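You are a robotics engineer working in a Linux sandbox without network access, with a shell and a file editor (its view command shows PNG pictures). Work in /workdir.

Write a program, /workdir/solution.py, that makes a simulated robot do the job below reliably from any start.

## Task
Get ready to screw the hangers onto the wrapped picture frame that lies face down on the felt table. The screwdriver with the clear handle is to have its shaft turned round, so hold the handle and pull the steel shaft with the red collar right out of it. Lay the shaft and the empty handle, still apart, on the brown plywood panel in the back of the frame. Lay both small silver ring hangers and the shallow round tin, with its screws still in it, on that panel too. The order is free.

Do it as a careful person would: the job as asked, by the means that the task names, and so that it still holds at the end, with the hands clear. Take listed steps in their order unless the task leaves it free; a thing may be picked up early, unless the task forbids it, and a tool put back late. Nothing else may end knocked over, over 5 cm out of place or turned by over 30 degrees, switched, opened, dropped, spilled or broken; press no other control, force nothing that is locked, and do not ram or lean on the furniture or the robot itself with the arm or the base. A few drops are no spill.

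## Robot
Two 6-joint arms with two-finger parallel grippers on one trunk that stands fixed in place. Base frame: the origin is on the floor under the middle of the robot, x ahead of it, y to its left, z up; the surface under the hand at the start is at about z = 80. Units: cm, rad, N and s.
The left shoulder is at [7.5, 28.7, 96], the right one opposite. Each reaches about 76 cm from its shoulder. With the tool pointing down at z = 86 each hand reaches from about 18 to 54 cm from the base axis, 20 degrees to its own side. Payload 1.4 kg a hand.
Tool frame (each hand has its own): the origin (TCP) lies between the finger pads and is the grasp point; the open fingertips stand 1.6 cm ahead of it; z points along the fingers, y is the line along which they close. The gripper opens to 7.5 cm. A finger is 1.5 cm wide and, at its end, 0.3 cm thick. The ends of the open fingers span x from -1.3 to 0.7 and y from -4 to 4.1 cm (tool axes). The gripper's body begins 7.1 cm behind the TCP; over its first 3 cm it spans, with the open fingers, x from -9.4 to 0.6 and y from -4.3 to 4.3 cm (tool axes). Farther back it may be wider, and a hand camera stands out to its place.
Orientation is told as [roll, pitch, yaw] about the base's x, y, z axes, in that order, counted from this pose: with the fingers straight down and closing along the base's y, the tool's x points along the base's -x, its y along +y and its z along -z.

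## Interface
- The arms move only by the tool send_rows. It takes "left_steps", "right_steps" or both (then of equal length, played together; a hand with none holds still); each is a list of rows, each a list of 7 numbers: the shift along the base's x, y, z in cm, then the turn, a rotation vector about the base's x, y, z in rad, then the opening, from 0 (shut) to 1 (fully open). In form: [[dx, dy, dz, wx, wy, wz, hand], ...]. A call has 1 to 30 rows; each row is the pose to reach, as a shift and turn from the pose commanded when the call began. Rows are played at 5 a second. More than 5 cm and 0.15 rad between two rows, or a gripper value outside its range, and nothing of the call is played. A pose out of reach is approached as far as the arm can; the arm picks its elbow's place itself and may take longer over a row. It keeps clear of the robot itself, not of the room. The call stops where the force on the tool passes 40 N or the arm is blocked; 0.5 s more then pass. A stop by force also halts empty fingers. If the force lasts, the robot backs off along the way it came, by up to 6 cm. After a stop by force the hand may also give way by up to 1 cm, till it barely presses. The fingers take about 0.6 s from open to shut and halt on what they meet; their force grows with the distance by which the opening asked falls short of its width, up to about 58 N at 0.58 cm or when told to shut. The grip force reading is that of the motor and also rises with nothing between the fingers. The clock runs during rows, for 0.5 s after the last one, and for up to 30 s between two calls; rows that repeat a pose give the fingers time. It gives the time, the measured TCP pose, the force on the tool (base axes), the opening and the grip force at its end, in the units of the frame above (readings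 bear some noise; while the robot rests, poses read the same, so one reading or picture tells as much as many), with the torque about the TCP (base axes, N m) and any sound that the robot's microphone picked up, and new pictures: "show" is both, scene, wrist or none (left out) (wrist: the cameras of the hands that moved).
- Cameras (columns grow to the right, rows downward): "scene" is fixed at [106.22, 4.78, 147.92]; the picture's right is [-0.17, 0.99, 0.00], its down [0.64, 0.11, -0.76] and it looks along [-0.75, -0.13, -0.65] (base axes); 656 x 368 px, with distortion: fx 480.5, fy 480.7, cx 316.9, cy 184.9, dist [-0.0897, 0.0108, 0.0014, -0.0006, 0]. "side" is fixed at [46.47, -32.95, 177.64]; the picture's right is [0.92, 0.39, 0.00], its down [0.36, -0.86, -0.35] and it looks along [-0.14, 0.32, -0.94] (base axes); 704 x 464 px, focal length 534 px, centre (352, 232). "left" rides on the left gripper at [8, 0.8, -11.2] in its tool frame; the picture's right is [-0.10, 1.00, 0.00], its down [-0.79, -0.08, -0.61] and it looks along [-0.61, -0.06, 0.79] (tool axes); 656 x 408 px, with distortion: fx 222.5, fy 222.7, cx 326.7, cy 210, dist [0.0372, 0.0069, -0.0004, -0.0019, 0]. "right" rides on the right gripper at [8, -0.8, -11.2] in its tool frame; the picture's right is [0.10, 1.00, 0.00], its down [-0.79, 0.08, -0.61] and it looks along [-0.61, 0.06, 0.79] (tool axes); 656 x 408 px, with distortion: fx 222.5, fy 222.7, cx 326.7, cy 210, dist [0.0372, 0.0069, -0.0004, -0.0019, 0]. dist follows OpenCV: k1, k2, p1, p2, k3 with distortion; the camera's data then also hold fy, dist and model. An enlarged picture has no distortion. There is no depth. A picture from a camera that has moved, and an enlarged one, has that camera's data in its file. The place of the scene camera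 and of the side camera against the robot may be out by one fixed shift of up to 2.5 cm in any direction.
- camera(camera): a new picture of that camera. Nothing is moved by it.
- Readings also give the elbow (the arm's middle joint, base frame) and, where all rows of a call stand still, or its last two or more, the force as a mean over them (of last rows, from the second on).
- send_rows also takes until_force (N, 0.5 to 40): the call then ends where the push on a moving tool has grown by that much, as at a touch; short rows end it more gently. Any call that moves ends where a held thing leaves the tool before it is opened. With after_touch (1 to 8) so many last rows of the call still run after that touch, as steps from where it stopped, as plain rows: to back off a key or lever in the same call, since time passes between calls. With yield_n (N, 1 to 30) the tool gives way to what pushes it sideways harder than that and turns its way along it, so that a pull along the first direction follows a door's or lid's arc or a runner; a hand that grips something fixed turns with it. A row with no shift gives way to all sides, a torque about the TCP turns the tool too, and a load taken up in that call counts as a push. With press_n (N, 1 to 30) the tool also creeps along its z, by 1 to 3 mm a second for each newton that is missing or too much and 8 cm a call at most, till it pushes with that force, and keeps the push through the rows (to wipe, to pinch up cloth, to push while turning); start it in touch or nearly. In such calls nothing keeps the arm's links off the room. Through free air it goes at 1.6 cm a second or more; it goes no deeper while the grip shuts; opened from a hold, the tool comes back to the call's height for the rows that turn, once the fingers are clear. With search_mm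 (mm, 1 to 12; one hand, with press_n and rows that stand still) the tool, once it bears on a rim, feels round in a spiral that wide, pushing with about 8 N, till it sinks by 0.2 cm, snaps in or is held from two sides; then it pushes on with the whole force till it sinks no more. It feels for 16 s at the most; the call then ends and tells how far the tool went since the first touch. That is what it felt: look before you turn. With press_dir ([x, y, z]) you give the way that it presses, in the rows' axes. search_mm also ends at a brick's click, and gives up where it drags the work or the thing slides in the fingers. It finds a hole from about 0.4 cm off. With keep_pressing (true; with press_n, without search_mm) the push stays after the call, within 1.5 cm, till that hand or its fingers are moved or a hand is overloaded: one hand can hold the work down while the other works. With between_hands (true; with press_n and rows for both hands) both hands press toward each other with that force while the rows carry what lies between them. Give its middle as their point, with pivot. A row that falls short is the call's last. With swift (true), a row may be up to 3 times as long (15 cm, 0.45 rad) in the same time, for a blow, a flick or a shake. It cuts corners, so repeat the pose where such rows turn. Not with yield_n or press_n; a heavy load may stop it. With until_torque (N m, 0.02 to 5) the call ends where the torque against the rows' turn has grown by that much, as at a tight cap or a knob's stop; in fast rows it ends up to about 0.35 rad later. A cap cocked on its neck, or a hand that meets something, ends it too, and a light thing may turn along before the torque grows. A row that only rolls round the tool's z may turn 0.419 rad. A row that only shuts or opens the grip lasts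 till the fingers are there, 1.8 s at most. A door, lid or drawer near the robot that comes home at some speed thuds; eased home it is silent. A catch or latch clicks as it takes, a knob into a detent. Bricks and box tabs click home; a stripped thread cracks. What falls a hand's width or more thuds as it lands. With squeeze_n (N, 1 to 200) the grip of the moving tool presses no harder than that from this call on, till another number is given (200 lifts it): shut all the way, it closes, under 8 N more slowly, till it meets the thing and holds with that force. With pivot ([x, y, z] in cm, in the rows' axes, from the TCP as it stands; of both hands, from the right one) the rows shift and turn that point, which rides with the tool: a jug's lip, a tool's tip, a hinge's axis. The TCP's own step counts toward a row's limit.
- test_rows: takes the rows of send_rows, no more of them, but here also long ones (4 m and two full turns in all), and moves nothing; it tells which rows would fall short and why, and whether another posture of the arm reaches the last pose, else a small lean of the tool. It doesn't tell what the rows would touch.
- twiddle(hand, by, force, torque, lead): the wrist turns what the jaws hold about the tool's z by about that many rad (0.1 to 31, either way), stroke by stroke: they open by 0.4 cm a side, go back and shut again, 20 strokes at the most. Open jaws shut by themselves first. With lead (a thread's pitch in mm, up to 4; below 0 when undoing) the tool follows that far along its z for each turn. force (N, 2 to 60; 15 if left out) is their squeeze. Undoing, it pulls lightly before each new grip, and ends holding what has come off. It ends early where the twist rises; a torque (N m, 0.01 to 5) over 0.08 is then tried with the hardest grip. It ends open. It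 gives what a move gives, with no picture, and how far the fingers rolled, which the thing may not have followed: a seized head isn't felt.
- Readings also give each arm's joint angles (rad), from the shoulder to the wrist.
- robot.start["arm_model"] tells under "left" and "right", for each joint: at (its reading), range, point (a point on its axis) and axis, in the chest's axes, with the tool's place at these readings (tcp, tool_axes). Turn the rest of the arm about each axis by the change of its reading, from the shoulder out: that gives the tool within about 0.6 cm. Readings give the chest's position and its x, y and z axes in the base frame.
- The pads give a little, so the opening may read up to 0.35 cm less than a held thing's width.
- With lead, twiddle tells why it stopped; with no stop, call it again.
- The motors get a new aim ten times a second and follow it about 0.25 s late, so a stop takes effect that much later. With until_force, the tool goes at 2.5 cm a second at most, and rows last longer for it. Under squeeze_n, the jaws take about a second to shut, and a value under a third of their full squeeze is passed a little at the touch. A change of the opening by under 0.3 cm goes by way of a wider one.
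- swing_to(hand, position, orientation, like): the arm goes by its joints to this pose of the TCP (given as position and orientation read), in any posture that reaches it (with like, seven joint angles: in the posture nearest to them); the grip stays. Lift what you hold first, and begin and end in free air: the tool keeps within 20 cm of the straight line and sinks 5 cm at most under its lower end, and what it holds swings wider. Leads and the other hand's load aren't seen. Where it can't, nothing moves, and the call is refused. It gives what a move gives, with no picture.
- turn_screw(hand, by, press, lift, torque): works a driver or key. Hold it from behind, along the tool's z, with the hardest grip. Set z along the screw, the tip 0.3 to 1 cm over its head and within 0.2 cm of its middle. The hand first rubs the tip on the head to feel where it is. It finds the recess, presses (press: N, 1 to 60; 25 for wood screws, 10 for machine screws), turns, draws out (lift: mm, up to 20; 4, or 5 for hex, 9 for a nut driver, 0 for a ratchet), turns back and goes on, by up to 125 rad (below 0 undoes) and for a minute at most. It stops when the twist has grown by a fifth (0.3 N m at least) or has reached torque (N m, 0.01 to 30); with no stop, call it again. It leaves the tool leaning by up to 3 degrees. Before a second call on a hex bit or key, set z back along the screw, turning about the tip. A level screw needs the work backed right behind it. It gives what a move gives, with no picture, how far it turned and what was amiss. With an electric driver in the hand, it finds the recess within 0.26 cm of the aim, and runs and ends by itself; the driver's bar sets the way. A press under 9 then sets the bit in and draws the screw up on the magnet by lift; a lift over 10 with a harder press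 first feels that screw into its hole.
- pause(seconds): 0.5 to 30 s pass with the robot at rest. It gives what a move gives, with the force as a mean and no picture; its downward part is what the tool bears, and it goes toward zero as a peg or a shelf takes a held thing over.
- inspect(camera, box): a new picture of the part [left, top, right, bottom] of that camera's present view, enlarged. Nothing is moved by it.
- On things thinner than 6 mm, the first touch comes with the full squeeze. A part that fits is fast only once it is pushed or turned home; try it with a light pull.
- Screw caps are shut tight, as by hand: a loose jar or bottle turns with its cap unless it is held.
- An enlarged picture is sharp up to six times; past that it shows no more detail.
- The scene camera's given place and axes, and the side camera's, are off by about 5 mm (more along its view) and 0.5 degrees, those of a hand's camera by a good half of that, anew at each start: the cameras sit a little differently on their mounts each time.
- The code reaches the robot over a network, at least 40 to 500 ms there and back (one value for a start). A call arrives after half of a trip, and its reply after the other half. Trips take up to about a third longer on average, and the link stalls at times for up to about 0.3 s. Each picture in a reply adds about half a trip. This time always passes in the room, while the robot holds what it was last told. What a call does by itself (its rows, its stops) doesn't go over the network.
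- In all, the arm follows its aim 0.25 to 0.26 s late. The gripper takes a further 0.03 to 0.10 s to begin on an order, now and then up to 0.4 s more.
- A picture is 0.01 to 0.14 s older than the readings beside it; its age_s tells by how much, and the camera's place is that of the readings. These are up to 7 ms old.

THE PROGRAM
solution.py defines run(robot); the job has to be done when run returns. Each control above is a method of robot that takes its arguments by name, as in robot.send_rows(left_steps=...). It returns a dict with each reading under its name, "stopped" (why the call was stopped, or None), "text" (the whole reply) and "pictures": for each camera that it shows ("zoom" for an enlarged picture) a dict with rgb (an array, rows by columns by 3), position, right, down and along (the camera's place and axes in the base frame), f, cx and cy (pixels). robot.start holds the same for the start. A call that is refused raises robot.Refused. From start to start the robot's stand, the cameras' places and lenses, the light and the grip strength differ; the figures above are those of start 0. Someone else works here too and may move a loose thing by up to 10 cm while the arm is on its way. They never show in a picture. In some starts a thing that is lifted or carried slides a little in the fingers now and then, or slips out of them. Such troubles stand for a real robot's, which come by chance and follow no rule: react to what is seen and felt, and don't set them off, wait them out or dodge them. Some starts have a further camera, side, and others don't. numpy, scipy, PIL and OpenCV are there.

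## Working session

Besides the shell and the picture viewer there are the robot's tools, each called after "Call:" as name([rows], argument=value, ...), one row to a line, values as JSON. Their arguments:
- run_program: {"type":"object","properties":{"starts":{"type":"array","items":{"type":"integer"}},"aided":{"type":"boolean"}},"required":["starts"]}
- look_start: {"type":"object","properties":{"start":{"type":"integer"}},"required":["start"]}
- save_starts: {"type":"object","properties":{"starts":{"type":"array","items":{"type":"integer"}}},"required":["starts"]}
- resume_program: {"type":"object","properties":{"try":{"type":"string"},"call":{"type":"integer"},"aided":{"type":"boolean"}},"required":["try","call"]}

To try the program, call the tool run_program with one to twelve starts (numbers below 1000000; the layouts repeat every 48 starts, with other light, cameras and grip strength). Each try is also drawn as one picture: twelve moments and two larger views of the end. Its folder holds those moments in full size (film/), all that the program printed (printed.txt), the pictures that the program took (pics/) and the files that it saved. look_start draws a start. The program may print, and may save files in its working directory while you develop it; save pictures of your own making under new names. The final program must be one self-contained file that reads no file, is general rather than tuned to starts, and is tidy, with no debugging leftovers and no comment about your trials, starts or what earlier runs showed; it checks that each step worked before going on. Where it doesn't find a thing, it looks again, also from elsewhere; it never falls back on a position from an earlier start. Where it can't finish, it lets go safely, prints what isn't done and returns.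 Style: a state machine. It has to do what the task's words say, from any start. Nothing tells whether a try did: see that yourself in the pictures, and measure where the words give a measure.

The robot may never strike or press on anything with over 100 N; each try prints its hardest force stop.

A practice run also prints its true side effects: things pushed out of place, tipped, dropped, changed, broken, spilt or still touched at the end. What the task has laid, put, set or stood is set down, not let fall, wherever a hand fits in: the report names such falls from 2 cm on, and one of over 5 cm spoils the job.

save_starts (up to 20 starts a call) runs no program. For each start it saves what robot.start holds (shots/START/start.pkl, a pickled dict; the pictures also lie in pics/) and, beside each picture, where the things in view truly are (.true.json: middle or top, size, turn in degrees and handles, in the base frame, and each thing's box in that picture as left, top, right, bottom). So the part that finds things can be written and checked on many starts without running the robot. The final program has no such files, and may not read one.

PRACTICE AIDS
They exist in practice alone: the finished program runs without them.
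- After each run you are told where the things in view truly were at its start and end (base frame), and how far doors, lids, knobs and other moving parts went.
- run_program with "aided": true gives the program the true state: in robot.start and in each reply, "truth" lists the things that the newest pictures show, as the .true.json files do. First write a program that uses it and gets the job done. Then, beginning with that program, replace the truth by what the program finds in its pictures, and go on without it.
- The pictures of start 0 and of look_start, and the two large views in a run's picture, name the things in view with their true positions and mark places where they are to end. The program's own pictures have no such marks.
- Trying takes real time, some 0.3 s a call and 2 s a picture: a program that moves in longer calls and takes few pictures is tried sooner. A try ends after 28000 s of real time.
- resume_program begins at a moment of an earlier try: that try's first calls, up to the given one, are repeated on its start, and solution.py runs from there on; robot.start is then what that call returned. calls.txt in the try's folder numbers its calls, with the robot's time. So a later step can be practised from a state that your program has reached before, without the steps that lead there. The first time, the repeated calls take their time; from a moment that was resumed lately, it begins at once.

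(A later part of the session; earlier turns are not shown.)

View /workdir/view/a.png

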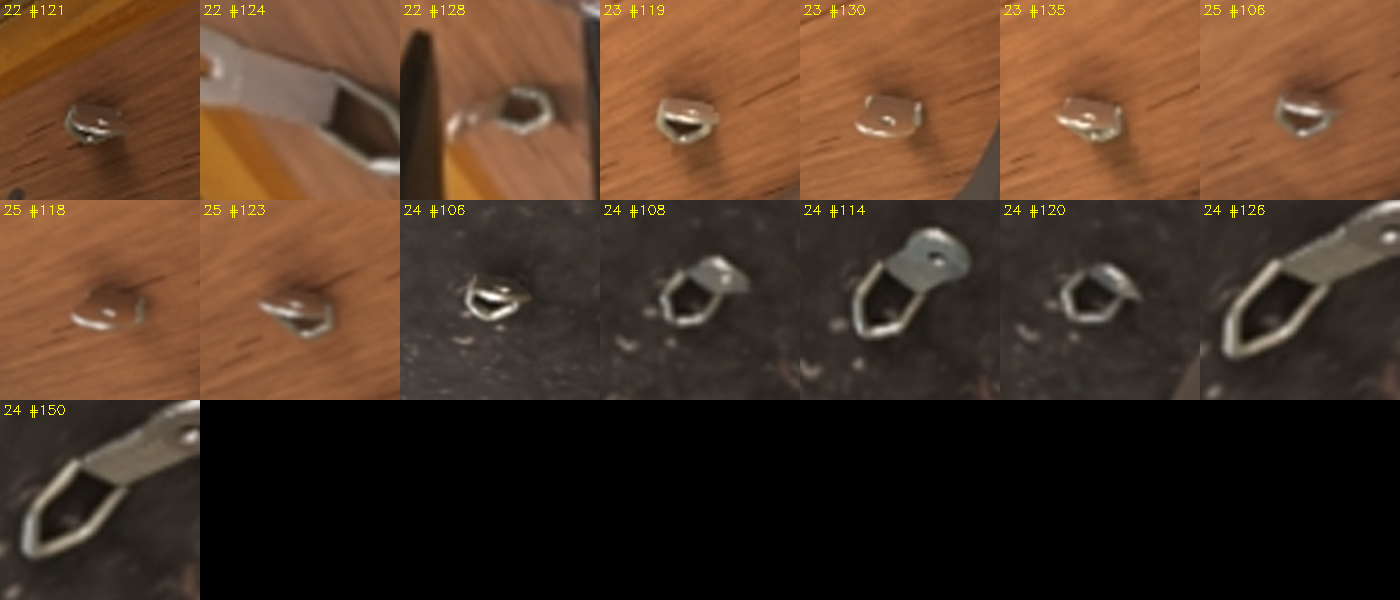

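```bash
cd /workdir; grep -A12 '^GRASP first' runs/007_start25/trace.txt | sed 's/  */ /g' | cut -c1-110; sed -n '95,99p' runs/007_start25/calls.txt | cut -c1-150; cat > solution.py <<'E'
import numpy as np, cv2
def run(robot):
    ims=[]
    def pic(l):
        im=robot.inspect(camera='right',box=[290,135,380,215])['pictures']['zoom']['rgb'][:,:,::-1]
        im=cv2.resize(im,(234,208),interpolation=cv2.INTER_AREA); cv2.putText(im,l,(3,14),0,.5,(0,255,255)); ims.append(im)
    pic('start')
    for w in (2.3,1.9,1.55,1.2,0):
        r=robot.send_rows(right_steps=[[0]*6+[w/7.5]]*3,squeeze_n=20); pic('%.2f %.0fN'%(r['right_grip_width'],r['right_grasp_force']))
    for k in range(2):
        r=robot.send_rows(right_steps=[[0,0,z,0,0,0,0] for z in (.5,1,1.5)]); pic('up %.1f'%r['right_position'][2])
    cv2.imwrite('x.png',np.vstack([np.hstack(ims[:4]),np.hstack(ims[4:])]))
E
```

```text
GRASP first hanger right [ 51.92 -11.78 84.12]
 #93 r t 188.3 n 4 [52.28, -10.84, 84.13] F [1.2, -0.3, 1.6] w 3.21 0.1 
 #94 r t 189.5 n 2 [52.39, -10.67, 84.13] F [-3.5, -1.9, 1.0] w 3.21 0.1 
 settle [-0.1 0.01 -0.2 ]
 #95 r t 191.1 n 4 [52.24, -10.61, 82.34] F [1.3, -0.1, 1.5] w 3.21 0.1 
 #96 camera right
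 SEE first hanger True 0.95@[ 50.94 -11.95 80. ] y-1 0.51@[ 51.84 -11.7 80. ] y37
 settle [-0.19 -0.11 -0.04]
 #97 r t 194.8 n 5 [52.27, -10.69, 82.33] F [0.6, 0.5, 3.0] w 1.41 16.7 
LIFT first hanger right [ 52.09 -12.19 80.1 ]
 #98 r t 196.4 n 4 [52.09, -10.97, 83.97] F [-1.6, -0.7, -3.8] w 1.41 17.1 
 #99 camera right
 FIT 0.19 [ 0.02 -0.05 -0.07] deg [3.89 2.43 0. ]
95 191.1 s send_rows
96 191.4 s camera
97 194.8 s send_rows
98 196.4 s send_rows
99 196.7 s camera
```

Call:
resume_program(try="007_start25", call=96)

```text
start 25: the program ran to its end; ended at 206 s after 15 calls; force stops 0; side effects: hanger is still touched; picture: runs/008_start25/film.png
truly, at the start (base frame, cm): screwdriver middle [57.9, -16.4, 81.2], turned 3.0 degrees; frame back top [50.0, 17.5, 82.1], turned -90.0 degrees; picture hanger middle [51.9, -11.0, 80.7], turned 0.0 degrees; picture hanger middle [44.9, -13.0, 80.7], turned 0.0 degrees; screw tin middle [48.0, -27.0, 80.7], turned -90.0 degrees; wrapped picture frame middle [50.0, 17.5, 81.3], turned -90.0 degrees; cardboard strip middle [54.9, -46.5, 80.1], turned -90.0 degrees; hanging cord middle [52.2, -66.7, 80.2]; stapler base middle [61.7, -46.5, 80.2], turned to 0.1 degrees (shut 170.0, open 0.0); screwdriver shaft middle [57.8, -11.0, 81.1], turned 3.0 degrees
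truly, at the end (base frame, cm): screwdriver middle [50.5, 10.2, 83.3], turned -61.0 degrees; frame back top [50.0, 17.5, 82.1], turned -90.0 degrees; picture hanger middle [51.4, -11.5, 82.0], turned -4.0 degrees; picture hanger middle [44.9, -13.0, 80.7], turned 0.0 degrees; screw tin middle [40.8, 18.9, 82.8], turned -42.0 degrees; stapler handle middle [66.0, -35.9, 82.2], turned to -0.0 degrees (shut 0.0, open 8.0); wrapped picture frame middle [50.0, 17.5, 81.3], turned -90.0 degrees; stapler middle [65.3, -37.6, 80.5], turned 68.0 degrees; cardboard strip middle [72.0, -39.3, 80.1], turned -90.0 degrees; cardboard strip middle [54.9, -46.5, 80.1], turned -90.0 degrees; screwdriver shaft middle [54.9, 23.9, 82.9], turned -97.0 degrees; stapler base middle [61.7, -46.5, 80.2], turned to 0.1 degrees (shut 170.0, open 0.0); rag middle [85.9, -39.6, 82.5], its own corners [[83.9, -35.5, 80.3], [95.0, -32.8, 80.3], [92.4, -48.8, 84.2], [80.9, -42.1, 80.0]], 42% lying open
truly, parts that move: stapler base turns from 170 (shut) to 0 (open) degrees: 0.1 at the start, 0.1 to 0.1 on the way, 0.1 at the end; stapler handle turns from 0 (shut) to 8 (open) degrees: -0 at the start, -0 to -0 on the way, -0 at the end
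```

```bash
cd /workdir && ls && wc -l src/*.py dev/wrap.py && cat build.sh && cat src/a_geom.py src/b_view.py
```

```text
build.sh
dev
pics
runs
shots
solution.py
src
start0
view
  131 src/a_geom.py
  260 src/b_view.py
  190 src/c_shapes.py
  103 src/d_arm.py
  231 src/e_scene.py
  310 src/f_job.py
   48 dev/wrap.py
 1273 total
#!/bin/sh
cd /workdir
if [ "$1" = final ]; then cat src/*.py > solution.py; else cat src/*.py dev/wrap.py > solution.py; fi
python -c "import solution"
from dataclasses import dataclass

import cv2
import numpy as np
from scipy.optimize import least_squares
from scipy.spatial import cKDTree
from scipy.spatial.transform import Rotation

HANDS = ("left", "right")
UP = np.array([0.0, 0.0, 1.0])
DOWN = np.diag([-1.0, 1.0, -1.0])
TABLE = 80.0    # the felt's height in the map; the calibration ties the arms to it
TIP = np.array([0.7, 0.0, 1.6])    # between the fingertips' corners on the camera's side, tool frame
TIP_THICKNESS = 0.4


# ---------------------------------------------------------------- geometry

def turn(vector):
    return Rotation.from_rotvec(vector).as_matrix()


def turn_vector(matrix):
    return Rotation.from_matrix(matrix).as_rotvec()


def unit(v):
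    return v / np.linalg.norm(v)


def wrap(degrees):
    return (degrees + 180.0) % 360.0 - 180.0


def heading(yaw):
    return np.array([np.cos(np.radians(yaw)), np.sin(np.radians(yaw)), 0.0])


def bearing(v):
    return float(np.degrees(np.arctan2(v[1], v[0])))


def attitude(yaw, lean=0.0, roll=0.0):
    """Tool axes: fingers down, leaned ahead, rolled to the left, then yawed (degrees)."""
    return Rotation.from_euler("yxz", [-lean, roll, yaw], degrees=True).as_matrix() @ DOWN


def read_pose(reply, hand):
    axes = Rotation.from_euler("xyz", reply[hand + "_orientation"]).as_matrix() @ DOWN
    return np.array(reply[hand + "_position"], float), axes


def shifted(pose, twist):
    return pose[0] + twist[:3], turn(twist[3:]) @ pose[1]


def twist_between(a, b):
    return np.r_[b[0] - a[0], turn_vector(b[1] @ a[1].T)]


def blend(a, b, share):
    return shifted(a, share * twist_between(a, b))


def raised(pose, height):
    return pose[0] + height * UP, pose[1]


def compose(a, b):
    return a[0] + a[1] @ b[0], a[1] @ b[1]


def relative(a, b):
    """The pose b as seen from the pose a."""
    return a[1].T @ (b[0] - a[0]), a[1].T @ b[1]


def spacing(a, b):
    """Distance as seen from above."""
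    return np.linalg.norm((a - b)[..., :2], axis=-1)


class Kinematics:
    """Closed-form inverse kinematics of one arm, built from the robot's own arm model."""

    def __init__(self, model, chest):
        used = [0, 1, 3, 4, 5, 6]
        points = np.array(model["point"])[used] + chest
        axes = np.array(model["axis"])[used]
        home = (np.array(model["tcp"]) + chest,
                Rotation.from_matrix(np.array(model["tool_axes"]).T).as_matrix())
        wrist = points[5] + axes[5] * ((points[4] - points[5]) @ axes[5])
        self.base = np.r_[points[0, :2], points[1, 2]]
        self.shoulder = np.linalg.norm(points[1] - self.base)
        self.links = np.linalg.norm(np.diff([*points[1:4], wrist], axis=0), axis=1)
        self.wrist = home[1].T @ (wrist - home[0])
        angles, jacobian, _ = self.solve(home)
        signs = np.sign(np.sum(jacobian[3:].T * axes, axis=1))
        ends = np.array(model["range"])[used] - np.array(model["at"])[used, None]
        self.limits = np.sort(angles[:, None] + signs[:, None] * ends, axis=1)

    def solve(self, pose):
        """Joint angles, Jacobian and the reach to spare (cm) at a tool pose."""
        p, axes = pose
        upper, fore, hand = self.links
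        wrist = p + axes @ self.wrist
        azimuth = bearing(wrist - self.base)
        out = heading(azimuth)
        side = np.cross(UP, out)
        link = unit(axes[:, 2] - side * (axes[:, 2] @ side))
        shoulder = self.base + self.shoulder * out
        knuckle = wrist - hand * link
        span = np.linalg.norm(knuckle - shoulder)
        rise = np.arctan2(knuckle[2] - shoulder[2], (knuckle - shoulder) @ out)
        a = rise + np.arccos(np.clip((upper**2 + span**2 - fore**2) / (2 * upper * span), -1, 1))
        b = rise - np.arccos(np.clip((fore**2 + span**2 - upper**2) / (2 * fore * span), -1, 1))
        c = np.arctan2(link @ out, -link[2]) - np.pi / 2
        elbow = shoulder + upper * (np.cos(a) * out + np.sin(a) * UP)
        pivot = np.cross(link, side)
        angles = np.array([np.radians(azimuth), -a, a - b, b - c,
                           np.arcsin(np.clip(axes[:, 2] @ side, -1, 1)),
                           np.arctan2(axes[:, 1] @ pivot, -axes[:, 0] @ pivot)])
        spins = np.array([UP, side, side, side, pivot, axes[:, 2]])
        places = np.array([self.base, shoulder, elbow, knuckle, wrist, wrist])
        return angles, np.vstack([np.cross(spins, p - places).T, spins.T]), upper + fore - span

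    def reaches(self, pose, spare=1.0, margin=0.06):
        angles, _, left_over = self.solve(pose)
        return bool(left_over >= spare and np.all(angles > self.limits[:, 0] + margin)
                    and np.all(angles < self.limits[:, 1] - margin))


# ---------------------------------------------------------------- pictures

class View:
    """One hand camera picture, with the best known pose of the tool that carried it."""

    def __init__(self, picture, hand, reading, opening):
        self.rgb = np.ascontiguousarray(picture["rgb"][..., :3])
        self.hand, self.reading = hand, reading
        self.lens = np.array([[picture["f"], 0, picture["cx"] - 0.5],
                              [0, picture.get("fy", picture["f"]), picture["cy"] - 0.5], [0, 0, 1.0]])
        self.dist = np.array(picture.get("dist", np.zeros(5)), float)
        axes = Rotation.from_matrix(np.array([picture[k] for k in ("right", "down", "along")]).T)
        self.mount = (reading[1].T @ (np.array(picture["position"]) - reading[0]),
                      reading[1].T @ axes.as_matrix())
        self.place(reading)
        self.clear = self.beside_gripper(opening)
        self.layers = None

    def place(self, pose):
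        self.pose = pose
        self.eye, self.axes = pose[0] + pose[1] @ self.mount[0], pose[1] @ self.mount[1]

    def project(self, points):
        """Pixels of points; points that the lens cannot see land far outside the picture."""
        q = (points - self.eye) @ self.axes
        depth = np.maximum(q[..., 2], 1e-3)
        x, y = q[..., 0] / depth, q[..., 1] / depth
        seen = x * x + y * y < 6.0
        x, y = np.where(seen, x, 2.4), np.where(seen, y, 2.4)
        r2 = x * x + y * y
        k1, k2, p1, p2, k3 = self.dist
        gain = 1 + r2 * (k1 + r2 * (k2 + r2 * k3))
        u = x * gain + 2 * p1 * x * y + p2 * (r2 + 2 * x * x)
        v = y * gain + 2 * p2 * x * y + p1 * (r2 + 2 * y * y)
        return np.stack([u * self.lens[0, 0] + self.lens[0, 2], v * self.lens[1, 1] + self.lens[1, 2]], -1)

    def rays(self, pixels):
        flat = cv2.undistortPoints(np.asarray(pixels, float).reshape(-1, 1, 2), self.lens, self.dist)
        return np.c_[flat[:, 0], np.ones(len(flat))] @ self.axes.T

    def on_plane(self, pixels, z):
        rays = self.rays(pixels)
        return self.eye + rays * ((z - self.eye[2]) / rays[:, 2])[:, None]

    def beside_gripper(self, opening):
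        """Mask of the pixels that the gripper itself leaves free."""
        mask = np.ones(self.rgb.shape[:2], np.uint8)
        parts = [[(x, y, z) for x in (-9.0, 0.9) for y in (-5.0, 5.0) for z in (-6.3, -10.0)]]
        for s in (-1, 1):
            inner = opening / 2 - 0.35
            parts.append([(x, s * (inner + y), 2.0) for x in (-1.2, 0.9) for y in (0, 1.0)]
                         + [(x, s * (inner + y), z) for x in (-5.0, 1.0) for y in (0, 3.8) for z in (-6.6, -8.5)])
        for part in parts:
            corners = self.project(self.pose[0] + np.array(part) @ self.pose[1].T)
            cv2.fillConvexPoly(mask, cv2.convexHull(corners.astype(np.int32)), 0)
        mask[:3], mask[-2:], mask[:, :2], mask[:, -2:] = 0, 0, 0, 0
        return mask

    def grain(self, points):
        """The length that a pixel covers on a level surface at these points."""
        offset = points - self.eye
        distance = np.linalg.norm(offset, axis=-1)
        return (offset @ self.axes[:, 2]) / self.lens[0, 0] * np.sqrt(distance / np.abs(offset[..., 2]))

    def sample(self, image, points):
        """The image's values at an array of points (rows x columns x 3), and where they count."""
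        pixels = self.project(points).astype(np.float32)
        return (cv2.remap(image, pixels, None, cv2.INTER_LINEAR),
                cv2.remap(self.clear, pixels, None, cv2.INTER_NEAREST) > 0)


def level_grid(low, high, step, z):
    x, y = np.meshgrid(np.arange(low[0], high[0], step), np.arange(low[1], high[1], step), indexing="ij")
    return np.stack([x, y, np.full(x.shape, float(z))], -1)


def warmth(rgb):
    """High on wood and orange film, near zero on felt and steel."""
    logs = np.log(rgb.astype(np.float32) + 12)
    return logs[..., 0] - logs[..., 2]


# ---------------------------------------------------------------- calibration on the felt

def felt_features(view):
    """Specks of the felt: their pixels and descriptors, taken from a top-down warp."""
    step = 0.07
    centre = view.eye + 8 * heading(bearing(view.axes[:, 2]))
    radius = min(30.0, 8 + 1.5 * (view.eye[2] - TABLE))
    grid = level_grid(centre - radius, centre + radius, step, TABLE)
    image, seen = view.sample(view.rgb, grid)
    grey = np.log(cv2.cvtColor(image, cv2.COLOR_RGB2GRAY).astype(np.float32) + 8)
    grey = np.clip((grey - cv2.GaussianBlur(grey, (0, 0), 10)) * 200 + 100, 0, 255).astype(np.uint8)
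    usable = seen & (view.grain(grid) < 0.24) & (warmth(cv2.blur(image, (9, 9))) < 0.4)
    mask = cv2.erode(usable.astype(np.uint8), np.ones((11, 11), np.uint8))
    keys, descriptors = cv2.SIFT_create(contrastThreshold=0.015).detectAndCompute(grey, mask)
    if len(keys) < 10:
        return np.zeros((0, 2)), np.zeros((0, 128), np.float32)
    best = np.argsort([-k.response for k in keys])[:2500]
    spots = np.array([keys[i].pt[::-1] for i in best]) - 0.25
    return view.project(grid[0, 0] + np.c_[spots * step, np.zeros(len(spots))]), descriptors[best]


def match_specks(spots_a, marks_a, spots_b, marks_b, radius):
    """Index pairs of specks that look alike, lie near each other and agree on one plane."""
    none = np.zeros(0, int), np.zeros(0, int)
    if min(len(spots_a), len(spots_b)) < 20:
        return none
    near = cKDTree(spots_a[:, :2]).sparse_distance_matrix(
        cKDTree(spots_b[:, :2]), radius, output_type="ndarray")
    allowed = np.zeros((len(spots_a), len(spots_b)), np.uint8)
    allowed[near["i"], near["j"]] = 1
    pairs = [(m.queryIdx, m.trainIdx) for m in cv2.BFMatcher().match(marks_a, marks_b, allowed)
             if m.distance < 240]
    if len(pairs) < 25:
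        return none
    a, b = np.array(pairs).T
    _, fits = cv2.findHomography(spots_a[a, :2], spots_b[b, :2], cv2.USAC_MAGSAC, 0.12, maxIters=10000)
    if fits is None or fits.sum() < 25:
        return none
    return a[fits.ravel() > 0], b[fits.ravel() > 0]


class Calibration:
    """Learns how the true tool poses differ from the readings by watching the felt.

    Per arm the error is linear in joint offsets, joint sag, the camera's seat and the arm's seat.
    """

    PRIOR = np.r_[[0.015] * 3, [0.04] * 3, [0.01] * 6, [0.3] * 3, [0.015] * 3, [0.1] * 3, [0.002] * 3]
    NOISE = np.r_[[0.07] * 3, [0.002] * 3]

    def __init__(self, kinematics):
        self.kinematics = kinematics
        self.weights = {hand: np.zeros(len(self.PRIOR)) for hand in HANDS}
        self.lift = 0.0
        self.fixes = []
        self.spots, self.marks = np.zeros((0, 3)), np.zeros((0, 128), np.float32)

    def basis(self, hand, pose):
        jacobian = self.kinematics[hand].solve(pose)[1]
        seat = np.eye(6)
        seat[:3, 3:] = np.cross(np.eye(3), pose[0] - self.kinematics[hand].base).T
        return np.hstack([jacobian, jacobian * jacobian[2] / 30, np.kron(np.eye(2), pose[1]), seat]) * self.PRIOR

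    def error(self, hand, reading):
        return self.basis(hand, reading) @ self.weights[hand] + np.r_[0, 0, self.lift, 0, 0, 0]

    def refit(self, free_map=False):
        """Least squares over all fixes; returns the shift, turn and scale that the map is off by."""
        n = len(self.PRIOR)
        rows, errors = [], []
        for hand, reading, pose in self.fixes:
            row = np.zeros((6, 2 * n + 5))
            row[:, HANDS.index(hand) * n:][:, :n] = self.basis(hand, reading)
            row[2, 2 * n] = 0.5
            if free_map:
                arm = pose[0] - TABLE * UP
                row[:, -4:] = np.array([[10, 0, 0, 0, 0, 0], [0, 10, 0, 0, 0, 0],
                                        [*np.cross(UP, arm), *UP], [*arm, 0, 0, 0]]).T
            rows.append(row / self.NOISE[:, None])
            errors.append(twist_between(reading, pose) / self.NOISE)
        rows, errors = np.vstack(rows), np.concatenate(errors)
        trust = np.ones(len(errors))
        for _ in range(4):
            x = np.linalg.solve((rows.T * trust) @ rows + np.eye(2 * n + 5), (rows.T * trust) @ errors)
            trust = 1 / (1 + ((errors - rows @ x) / 3) ** 2)
        self.weights = {hand: x[i * n:(i + 1) * n] for i, hand in enumerate(HANDS)}
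        self.lift = 0.5 * x[2 * n]
        return np.r_[10 * x[-4:-2], 0], x[-2], x[-1]

    def build(self, views):
        """Bundle adjustment of the survey; returns the hands whose pictures tied in."""
        found = [felt_features(view) for view in views]
        spots = [v.on_plane(f[0], TABLE) if len(f[0]) else np.zeros((0, 3)) for v, f in zip(views, found)]
        ties = []
        for i in range(len(views)):
            for j in range(i):
                a, b = match_specks(spots[i], found[i][1], spots[j], found[j][1], 7.0)
                if len(a):
                    some = np.random.default_rng(0).permutation(len(a))[:60]
                    ties.append((i, j, found[i][0][a[some]], found[j][0][b[some]]))
        ties = self.adjust(views, ties)
        tied = sorted({k for tie in ties for k in tie[:2]})
        if not tied:
            return []
        for _ in range(3):
            self.fixes = [(views[k].hand, views[k].reading, views[k].pose) for k in tied]
            shift, spin, scale = self.refit(free_map=True)
            for view in (views[k] for k in tied):
                eye = TABLE * UP + turn(-spin * UP) @ (view.eye - TABLE * UP) / (1 + scale) - shift
                axes = turn(-spin * UP) @ view.pose[1]
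                view.place((eye - axes @ view.mount[0], axes))
        self.fixes = [(views[k].hand, views[k].reading, views[k].pose) for k in tied]
        self.refit()
        for k, view in enumerate(views):
            if k not in tied:
                view.place(shifted(view.reading, self.error(view.hand, view.reading)))
        self.spots = np.vstack([views[k].on_plane(found[k][0], TABLE) for k in tied])
        self.marks = np.vstack([found[k][1] for k in tied])
        return [views[k].hand for k in tied]

    @staticmethod
    def adjust(views, ties):
        """Moves the views till the tied specks coincide; returns the ties that then hold."""
        def misfit(tie, twists):
            i, j, pixels_i, pixels_j = tie
            views[i].place(shifted(views[i].reading, twists[:6]))
            views[j].place(shifted(views[j].reading, twists[6:]))
            return np.r_[views[j].project(views[i].on_plane(pixels_i, TABLE)) - pixels_j,
                         views[i].project(views[j].on_plane(pixels_j, TABLE)) - pixels_i].ravel()

        x = np.zeros(6 * len(views))
        pull = np.tile(np.r_[[1 / 1.5] * 3, [1 / 0.08] * 3], len(views)) ** 2
        for soft in (30, 10, 3, 1, 0.5, 0.5, 0.5):
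            normal, gradient, sizes = np.diag(pull), pull * x, []
            for tie in ties:
                at = np.r_[6 * tie[0]:6 * tie[0] + 6, 6 * tie[1]:6 * tie[1] + 6]
                gap = misfit(tie, x[at])
                slope = np.array([misfit(tie, x[at] + d) - gap for d in 1e-5 * np.eye(12)]) / 1e-5
                weighted = slope * (4 / (1 + (gap / soft) ** 2))
                normal[np.ix_(at, at)] += weighted @ slope.T
                gradient[at] += weighted @ gap
                sizes.append(np.median(np.abs(gap)))
            x -= np.linalg.solve(normal, gradient)
        for k, view in enumerate(views):
            view.place(shifted(view.reading, x[6 * k:6 * k + 6]))
        return [tie for tie, size in zip(ties, sizes) if size < 0.7]

    def locate(self, view, learn=True):
        """Places a new view by the error model and, where it shows felt, by the specks."""
        guess = shifted(view.reading, self.error(view.hand, view.reading))
        view.place(guess)
        if not learn or not len(self.spots):
            return False
        pixels, marks = felt_features(view)
        if not len(pixels):
            return False
        a, b = match_specks(view.on_plane(pixels, TABLE), marks, self.spots, self.marks, 1.5)
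        if len(a) < 50:
            return False

        def misfit(twist):
            view.place(shifted(guess, twist))
            return np.r_[(view.project(self.spots[b]) - pixels[a]).ravel(), 0.3 * twist / self.NOISE]

        twist = least_squares(misfit, np.zeros(6), loss="soft_l1", f_scale=0.5, x_scale=self.NOISE).x
        if np.max(np.abs(twist / self.NOISE)) > 15:
            view.place(guess)
            return False
        view.place(shifted(guess, twist))
        self.fixes.append((view.hand, view.reading, view.pose))
        self.refit()
        return True

    def fingertip(self, hand):
        """Where TIP lies against the camera, going by the camera's fitted seat."""
        return TIP - (self.weights[hand] * self.PRIOR)[12:15]
```

```bash
cd /workdir && cat src/c_shapes.py
```

```text
# ---------------------------------------------------------------- shapes and finding them

SHINE, RED, PALE, WOOD = range(4)   # picture layers for steel, the collar, the panel, the frame
PANEL = np.array([17.0, 12.0])      # half sizes of the plywood panel and of the whole frame
FRAME = np.array([24.9, 20.2])
PANEL_RISE, FRAME_RISE = 2.1, 2.6   # their heights over the felt
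TIN_RADIUS, TIN_HEIGHT = 4.1, 1.4
HANDLE_RADIUS, COLLAR_RADIUS = 1.17, 0.78
BUTT, MOUTH, BLADE, INNER_BLADE = -10.1, -1.1, 7.2, -7.6    # along the driver, from the collar


def layers(view):
    if view.layers is None:
        r, g, b = cv2.split(np.log(cv2.GaussianBlur(view.rgb.astype(np.float32), (0, 0), 0.6) + 10))
        view.layers = np.dstack([b - 1.5 * np.maximum(r - b - 0.3, 0), r - g, b - g, r])
    return view.layers


def flat_edge(points, outward, weight, contrast, layer=SHINE, reach=9.0):
    """Outline points of a flat part that is brighter than its ground."""
    points = np.asarray(points, float)
    rest = np.tile([0, 0, weight / len(points), contrast, layer, reach], (len(points), 1))
    return np.c_[points, np.broadcast_to(outward, points.shape), rest]


def arc_edge(centre, radius, start, end, count, weight, contrast, hole=False):
    spokes = np.array([heading(a) for a in start + (np.arange(count) + 0.5) * (end - start) / count])
    return flat_edge(centre + radius * spokes, -spokes if hole else spokes, weight, contrast,
                     reach=radius if hole else 9.0)


def rod_edges(a, b, radius, count, weight, contrast, layer=SHINE):
    """Both flanks of a round rod from a to b."""
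    a, b = np.array(a, float), np.array(b, float)
    points = a + (np.arange(count)[:, None] + 0.5) / count * (b - a)
    return np.array([[*p, *unit(b - a), side, radius, weight / count / 2, contrast, layer, 9.0]
                     for p in points for side in (-1, 1)])


class Shape:
    """A thing's outline as 3-D edge samples, to be laid over pictures."""

    def __init__(self, *edges):
        self.table = np.vstack(edges).astype(np.float32)

    def moved(self, axes, shift):
        table = self.table.copy()
        table[:, :3], table[:, 3:6] = table[:, :3] @ axes.T + shift, table[:, 3:6] @ axes.T
        return Shape(table)

    def score(self, views, places, axes, slack):
        """For each pose, how well the outline meets edges in the views: 1 fully, 0 not at all."""
        side, radius, weight, contrast, layer, reach = self.table[:, 6:].T
        weight = weight / weight.sum()
        turned = axes.transpose(0, 2, 1)
        points = places[:, None] + self.table[:, :3] @ turned
        ways = self.table[:, 3:6] @ turned
        total, seen, sharpest, fullest = (np.zeros(len(places)) for _ in range(4))
        for view in views:
            flank = np.cross(ways, points - view.eye)
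            flank *= (side / (np.linalg.norm(flank, axis=-1) + 1e-9))[..., None]
            outward = np.where(side[:, None] == 0, ways, flank)
            grain = np.abs(view.grain(places)) + 1e-3
            step = np.minimum(np.maximum(slack, 1.3 * grain[:, None]), reach)
            inside = np.where(side == 0, -step, np.maximum(radius - step, 0))
            a, free_a = view.sample(layers(view), points + outward * inside[..., None])
            b, free_b = view.sample(layers(view), points + outward * (radius + step)[..., None])
            rise = (a - b)[:, np.arange(len(layer)), layer.astype(int)]
            free = (free_a & free_b) * weight
            trust = 1 / (grain**2 + 0.1**2)
            total += trust * np.sum(free * np.tanh(rise / contrast), axis=1)
            seen += trust * free.sum(axis=1)
            sharpest = np.maximum(sharpest, trust * (free.sum(axis=1) > 0.1))
            fullest = np.maximum(fullest, free.sum(axis=1))
        return total / np.maximum(seen, 0.7 * sharpest + 1e-9) * np.minimum(1, fullest / 0.4)


def hanger_shape():
    hole, along = np.array([-0.45, 0, 0.1]), np.linspace(0.05, 0.9, 4)
    edges = [arc_edge(hole, 0.68, 60, 300, 12, 3, 0.2), arc_edge(hole, 0.2, 0, 360, 6, 1, 0.2, hole=True)]
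    for s in (-1, 1):
        edges.append(flat_edge([(x, 0.56 * s, 0.1) for x in along], [0, s, 0], 1, 0.2))
        edges.append(rod_edges((1.2, 0.6 * s, 0.4), (1.55, 0.68 * s, 0.9), 0.11, 2, 0.5, 0.3))
        edges.append(rod_edges((1.55, 0.68 * s, 0.9), (1.93, 0, 1.33), 0.11, 2, 0.6, 0.3))
    return Shape(*edges)


def driver_shapes():
    def rod(a, b, *rest):
        return rod_edges((a, 0, 0), (b, 0, 0), *rest)

    def dome(x, way, radius, weight, contrast, layer=SHINE):
        return np.array([[x, 0, 0, *heading(90 + a), -way, radius, weight / 3, contrast, layer, 9.0]
                         for a in (-30, 0, 30)])

    collar = [rod(-0.9, 1.0, COLLAR_RADIUS, 4, 2, 0.3, RED), rod(1.6, 6.2, 0.29, 8, 2, 0.25),
              dome(0.5, 1, COLLAR_RADIUS, 0.6, 0.3, RED), dome(-0.4, -1, COLLAR_RADIUS, 0.4, 0.3, RED)]
    grip = [rod(-9.2, -3.9, HANDLE_RADIUS, 10, 2, 0.15), rod(-1.8, -1.2, HANDLE_RADIUS, 1, 0.3, 0.15),
            dome(BUTT + 1.05, -1, 1.1, 1, 0.15)]
    return (Shape(*collar, *grip), Shape(*collar, rod(-6.6, -1.8, 0.29, 8, 2, 0.25)),
            Shape(*grip, dome(MOUTH - 0.9, 1, 1.05, 0.5, 0.15)), Shape(*collar))


def panel_shape():
    along = np.linspace(-0.9, 0.9, 10)
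    edges = []
    for (x, y), z, weight, layer in ((PANEL, 0.2, 2, PALE), (FRAME, 0.3, 1, WOOD)):
        for s in (-1, 1):
            edges.append(flat_edge([(x * t, y * s, z) for t in along], [0, s, 0], weight, 0.3, layer))
            edges.append(flat_edge([(x * s, y * t, z) for t in along], [s, 0, 0], weight, 0.3, layer))
    return Shape(*edges)


def refine(shape, views, pose, freedoms, steps, slack=0.0):
    """Pattern search from a pose along the given twists; returns the best pose and its score."""
    count = len(freedoms)
    taps = np.linspace(-2, 2, 5) if count <= 3 else np.linspace(-1, 1, 3)
    moves = np.stack(np.meshgrid(*[taps] * count), -1).reshape(-1, count)
    moves = moves[np.argsort(np.abs(moves).sum(axis=1))] @ np.array(freedoms, float)
    for step in steps:
        places, axes = pose[0] + step * moves[:, :3], turn(step * moves[:, 3:]) @ pose[1]
        scores = shape.score(views, places, axes, max(slack, step))
        best = int(np.argmax(scores))
        pose = places[best], axes[best]
    return pose, float(scores[best])


def search(shape, views, seeds, yaws, size, steps, keep=6, slack=0.0):
    """The best level poses of a shape, grown from seed places and yaws, best first."""
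    places = np.repeat(seeds, len(yaws), axis=0)
    axes = np.tile(turn(np.radians(yaws)[:, None] * UP), (len(seeds), 1, 1))
    scores = np.concatenate([shape.score(views, places[i:i + 4000], axes[i:i + 4000], max(slack, steps[0]))
                             for i in range(0, len(places), 4000)])
    freedoms = [[1, 0, 0, 0, 0, 0], [0, 1, 0, 0, 0, 0]] + ([[0, 0, 0, 0, 0, 1 / size]] if size else [])
    found = []
    for _ in range(keep):
        best = int(np.argmax(scores))
        if scores[best] < 0.05:
            break
        found.append(refine(shape, views, (places[best], axes[best]), freedoms, steps, slack))
        alike = axes[:, :, 0] @ axes[best, :, 0] > 0.5
        scores[alike & (np.linalg.norm(places - places[best], axis=1) < 1.5)] = -1
    return sorted(found, key=lambda entry: -entry[1])


def blobs(views, grid, layer, count):
    """Places on a grid, and close around them, where small patches stand out in a layer."""
    total, trust = np.zeros(grid.shape[:2]), np.full(grid.shape[:2], 1e-9)
    step = grid[1, 0, 0] - grid[0, 0, 0]
    disc = cv2.getStructuringElement(cv2.MORPH_ELLIPSE, (int(1.2 / step) * 2 + 1,) * 2)
    for view in views:
        image, seen = view.sample(layers(view), grid)
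        image = np.where(seen, cv2.blur(image[..., layer], (2, 2)), np.float32(9))
        weight = seen / (view.grain(grid) ** 2 + 0.1**2) ** 2
        total += weight * np.minimum(cv2.morphologyEx(image, cv2.MORPH_TOPHAT, disc), 0.7)
        trust += weight
    mean = cv2.GaussianBlur((total / trust).astype(np.float32), (0, 0), 0.45 / step)
    tops = (mean >= cv2.dilate(mean, disc)) & (mean > 0.05)
    around = level_grid((-0.5, -0.5), (0.51, 0.51), 0.25, 0.0).reshape(-1, 3)
    return (grid[tops][np.argsort(-mean[tops])[:count], None] + around).reshape(-1, 3)


HANGER = hanger_shape()
DRIVER, SHAFT, HANDLE, COLLAR = driver_shapes()
TIN = Shape(arc_edge(TIN_HEIGHT * UP, TIN_RADIUS + 0.03, 0, 360, 36, 1, 0.25))
PLYWOOD = panel_shape()


def find_fingertips(view, opening):
    """The point TIP as the camera really sees it, from the fingers against wood; or None."""
    smooth = cv2.GaussianBlur(view.rgb, (0, 0), 1.0)
    woody = warmth(smooth) + np.log(smooth[..., 0] + 12.0)
    reach = int(0.07 * view.lens[0, 0])
    corners = []
    for s in (-1, 1):
        guess = view.project(view.pose[0] + view.pose[1] @ (TIP + [0, s * (opening + TIP_THICKNESS) / 2, 0]))
        left, top = np.maximum(guess.astype(int) - reach, 0)
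        patch = woody[top:top + int(2.5 * reach), left:left + 2 * reach]
        finger, wood = np.percentile(patch, [4, 55])
        _, labels, stats, _ = cv2.connectedComponentsWithStats((patch < (finger + wood) / 2).astype(np.uint8))
        if wood - finger < 0.35:
            return None
        rows, columns = np.nonzero(labels == 1 + np.argmax(stats[1:, cv2.CC_STAT_AREA]))
        end = rows <= rows.min() + 0.005 * view.lens[0, 0]
        corners.append((left + columns[end].mean(), top + rows.min()))
    a, b = view.rays(corners) @ view.pose[1]
    near, far = np.linalg.lstsq(np.c_[-a, b], np.array([0, opening + TIP_THICKNESS, 0]), rcond=None)[0]
    return view.mount[0] + (near * a + far * b) / 2
```

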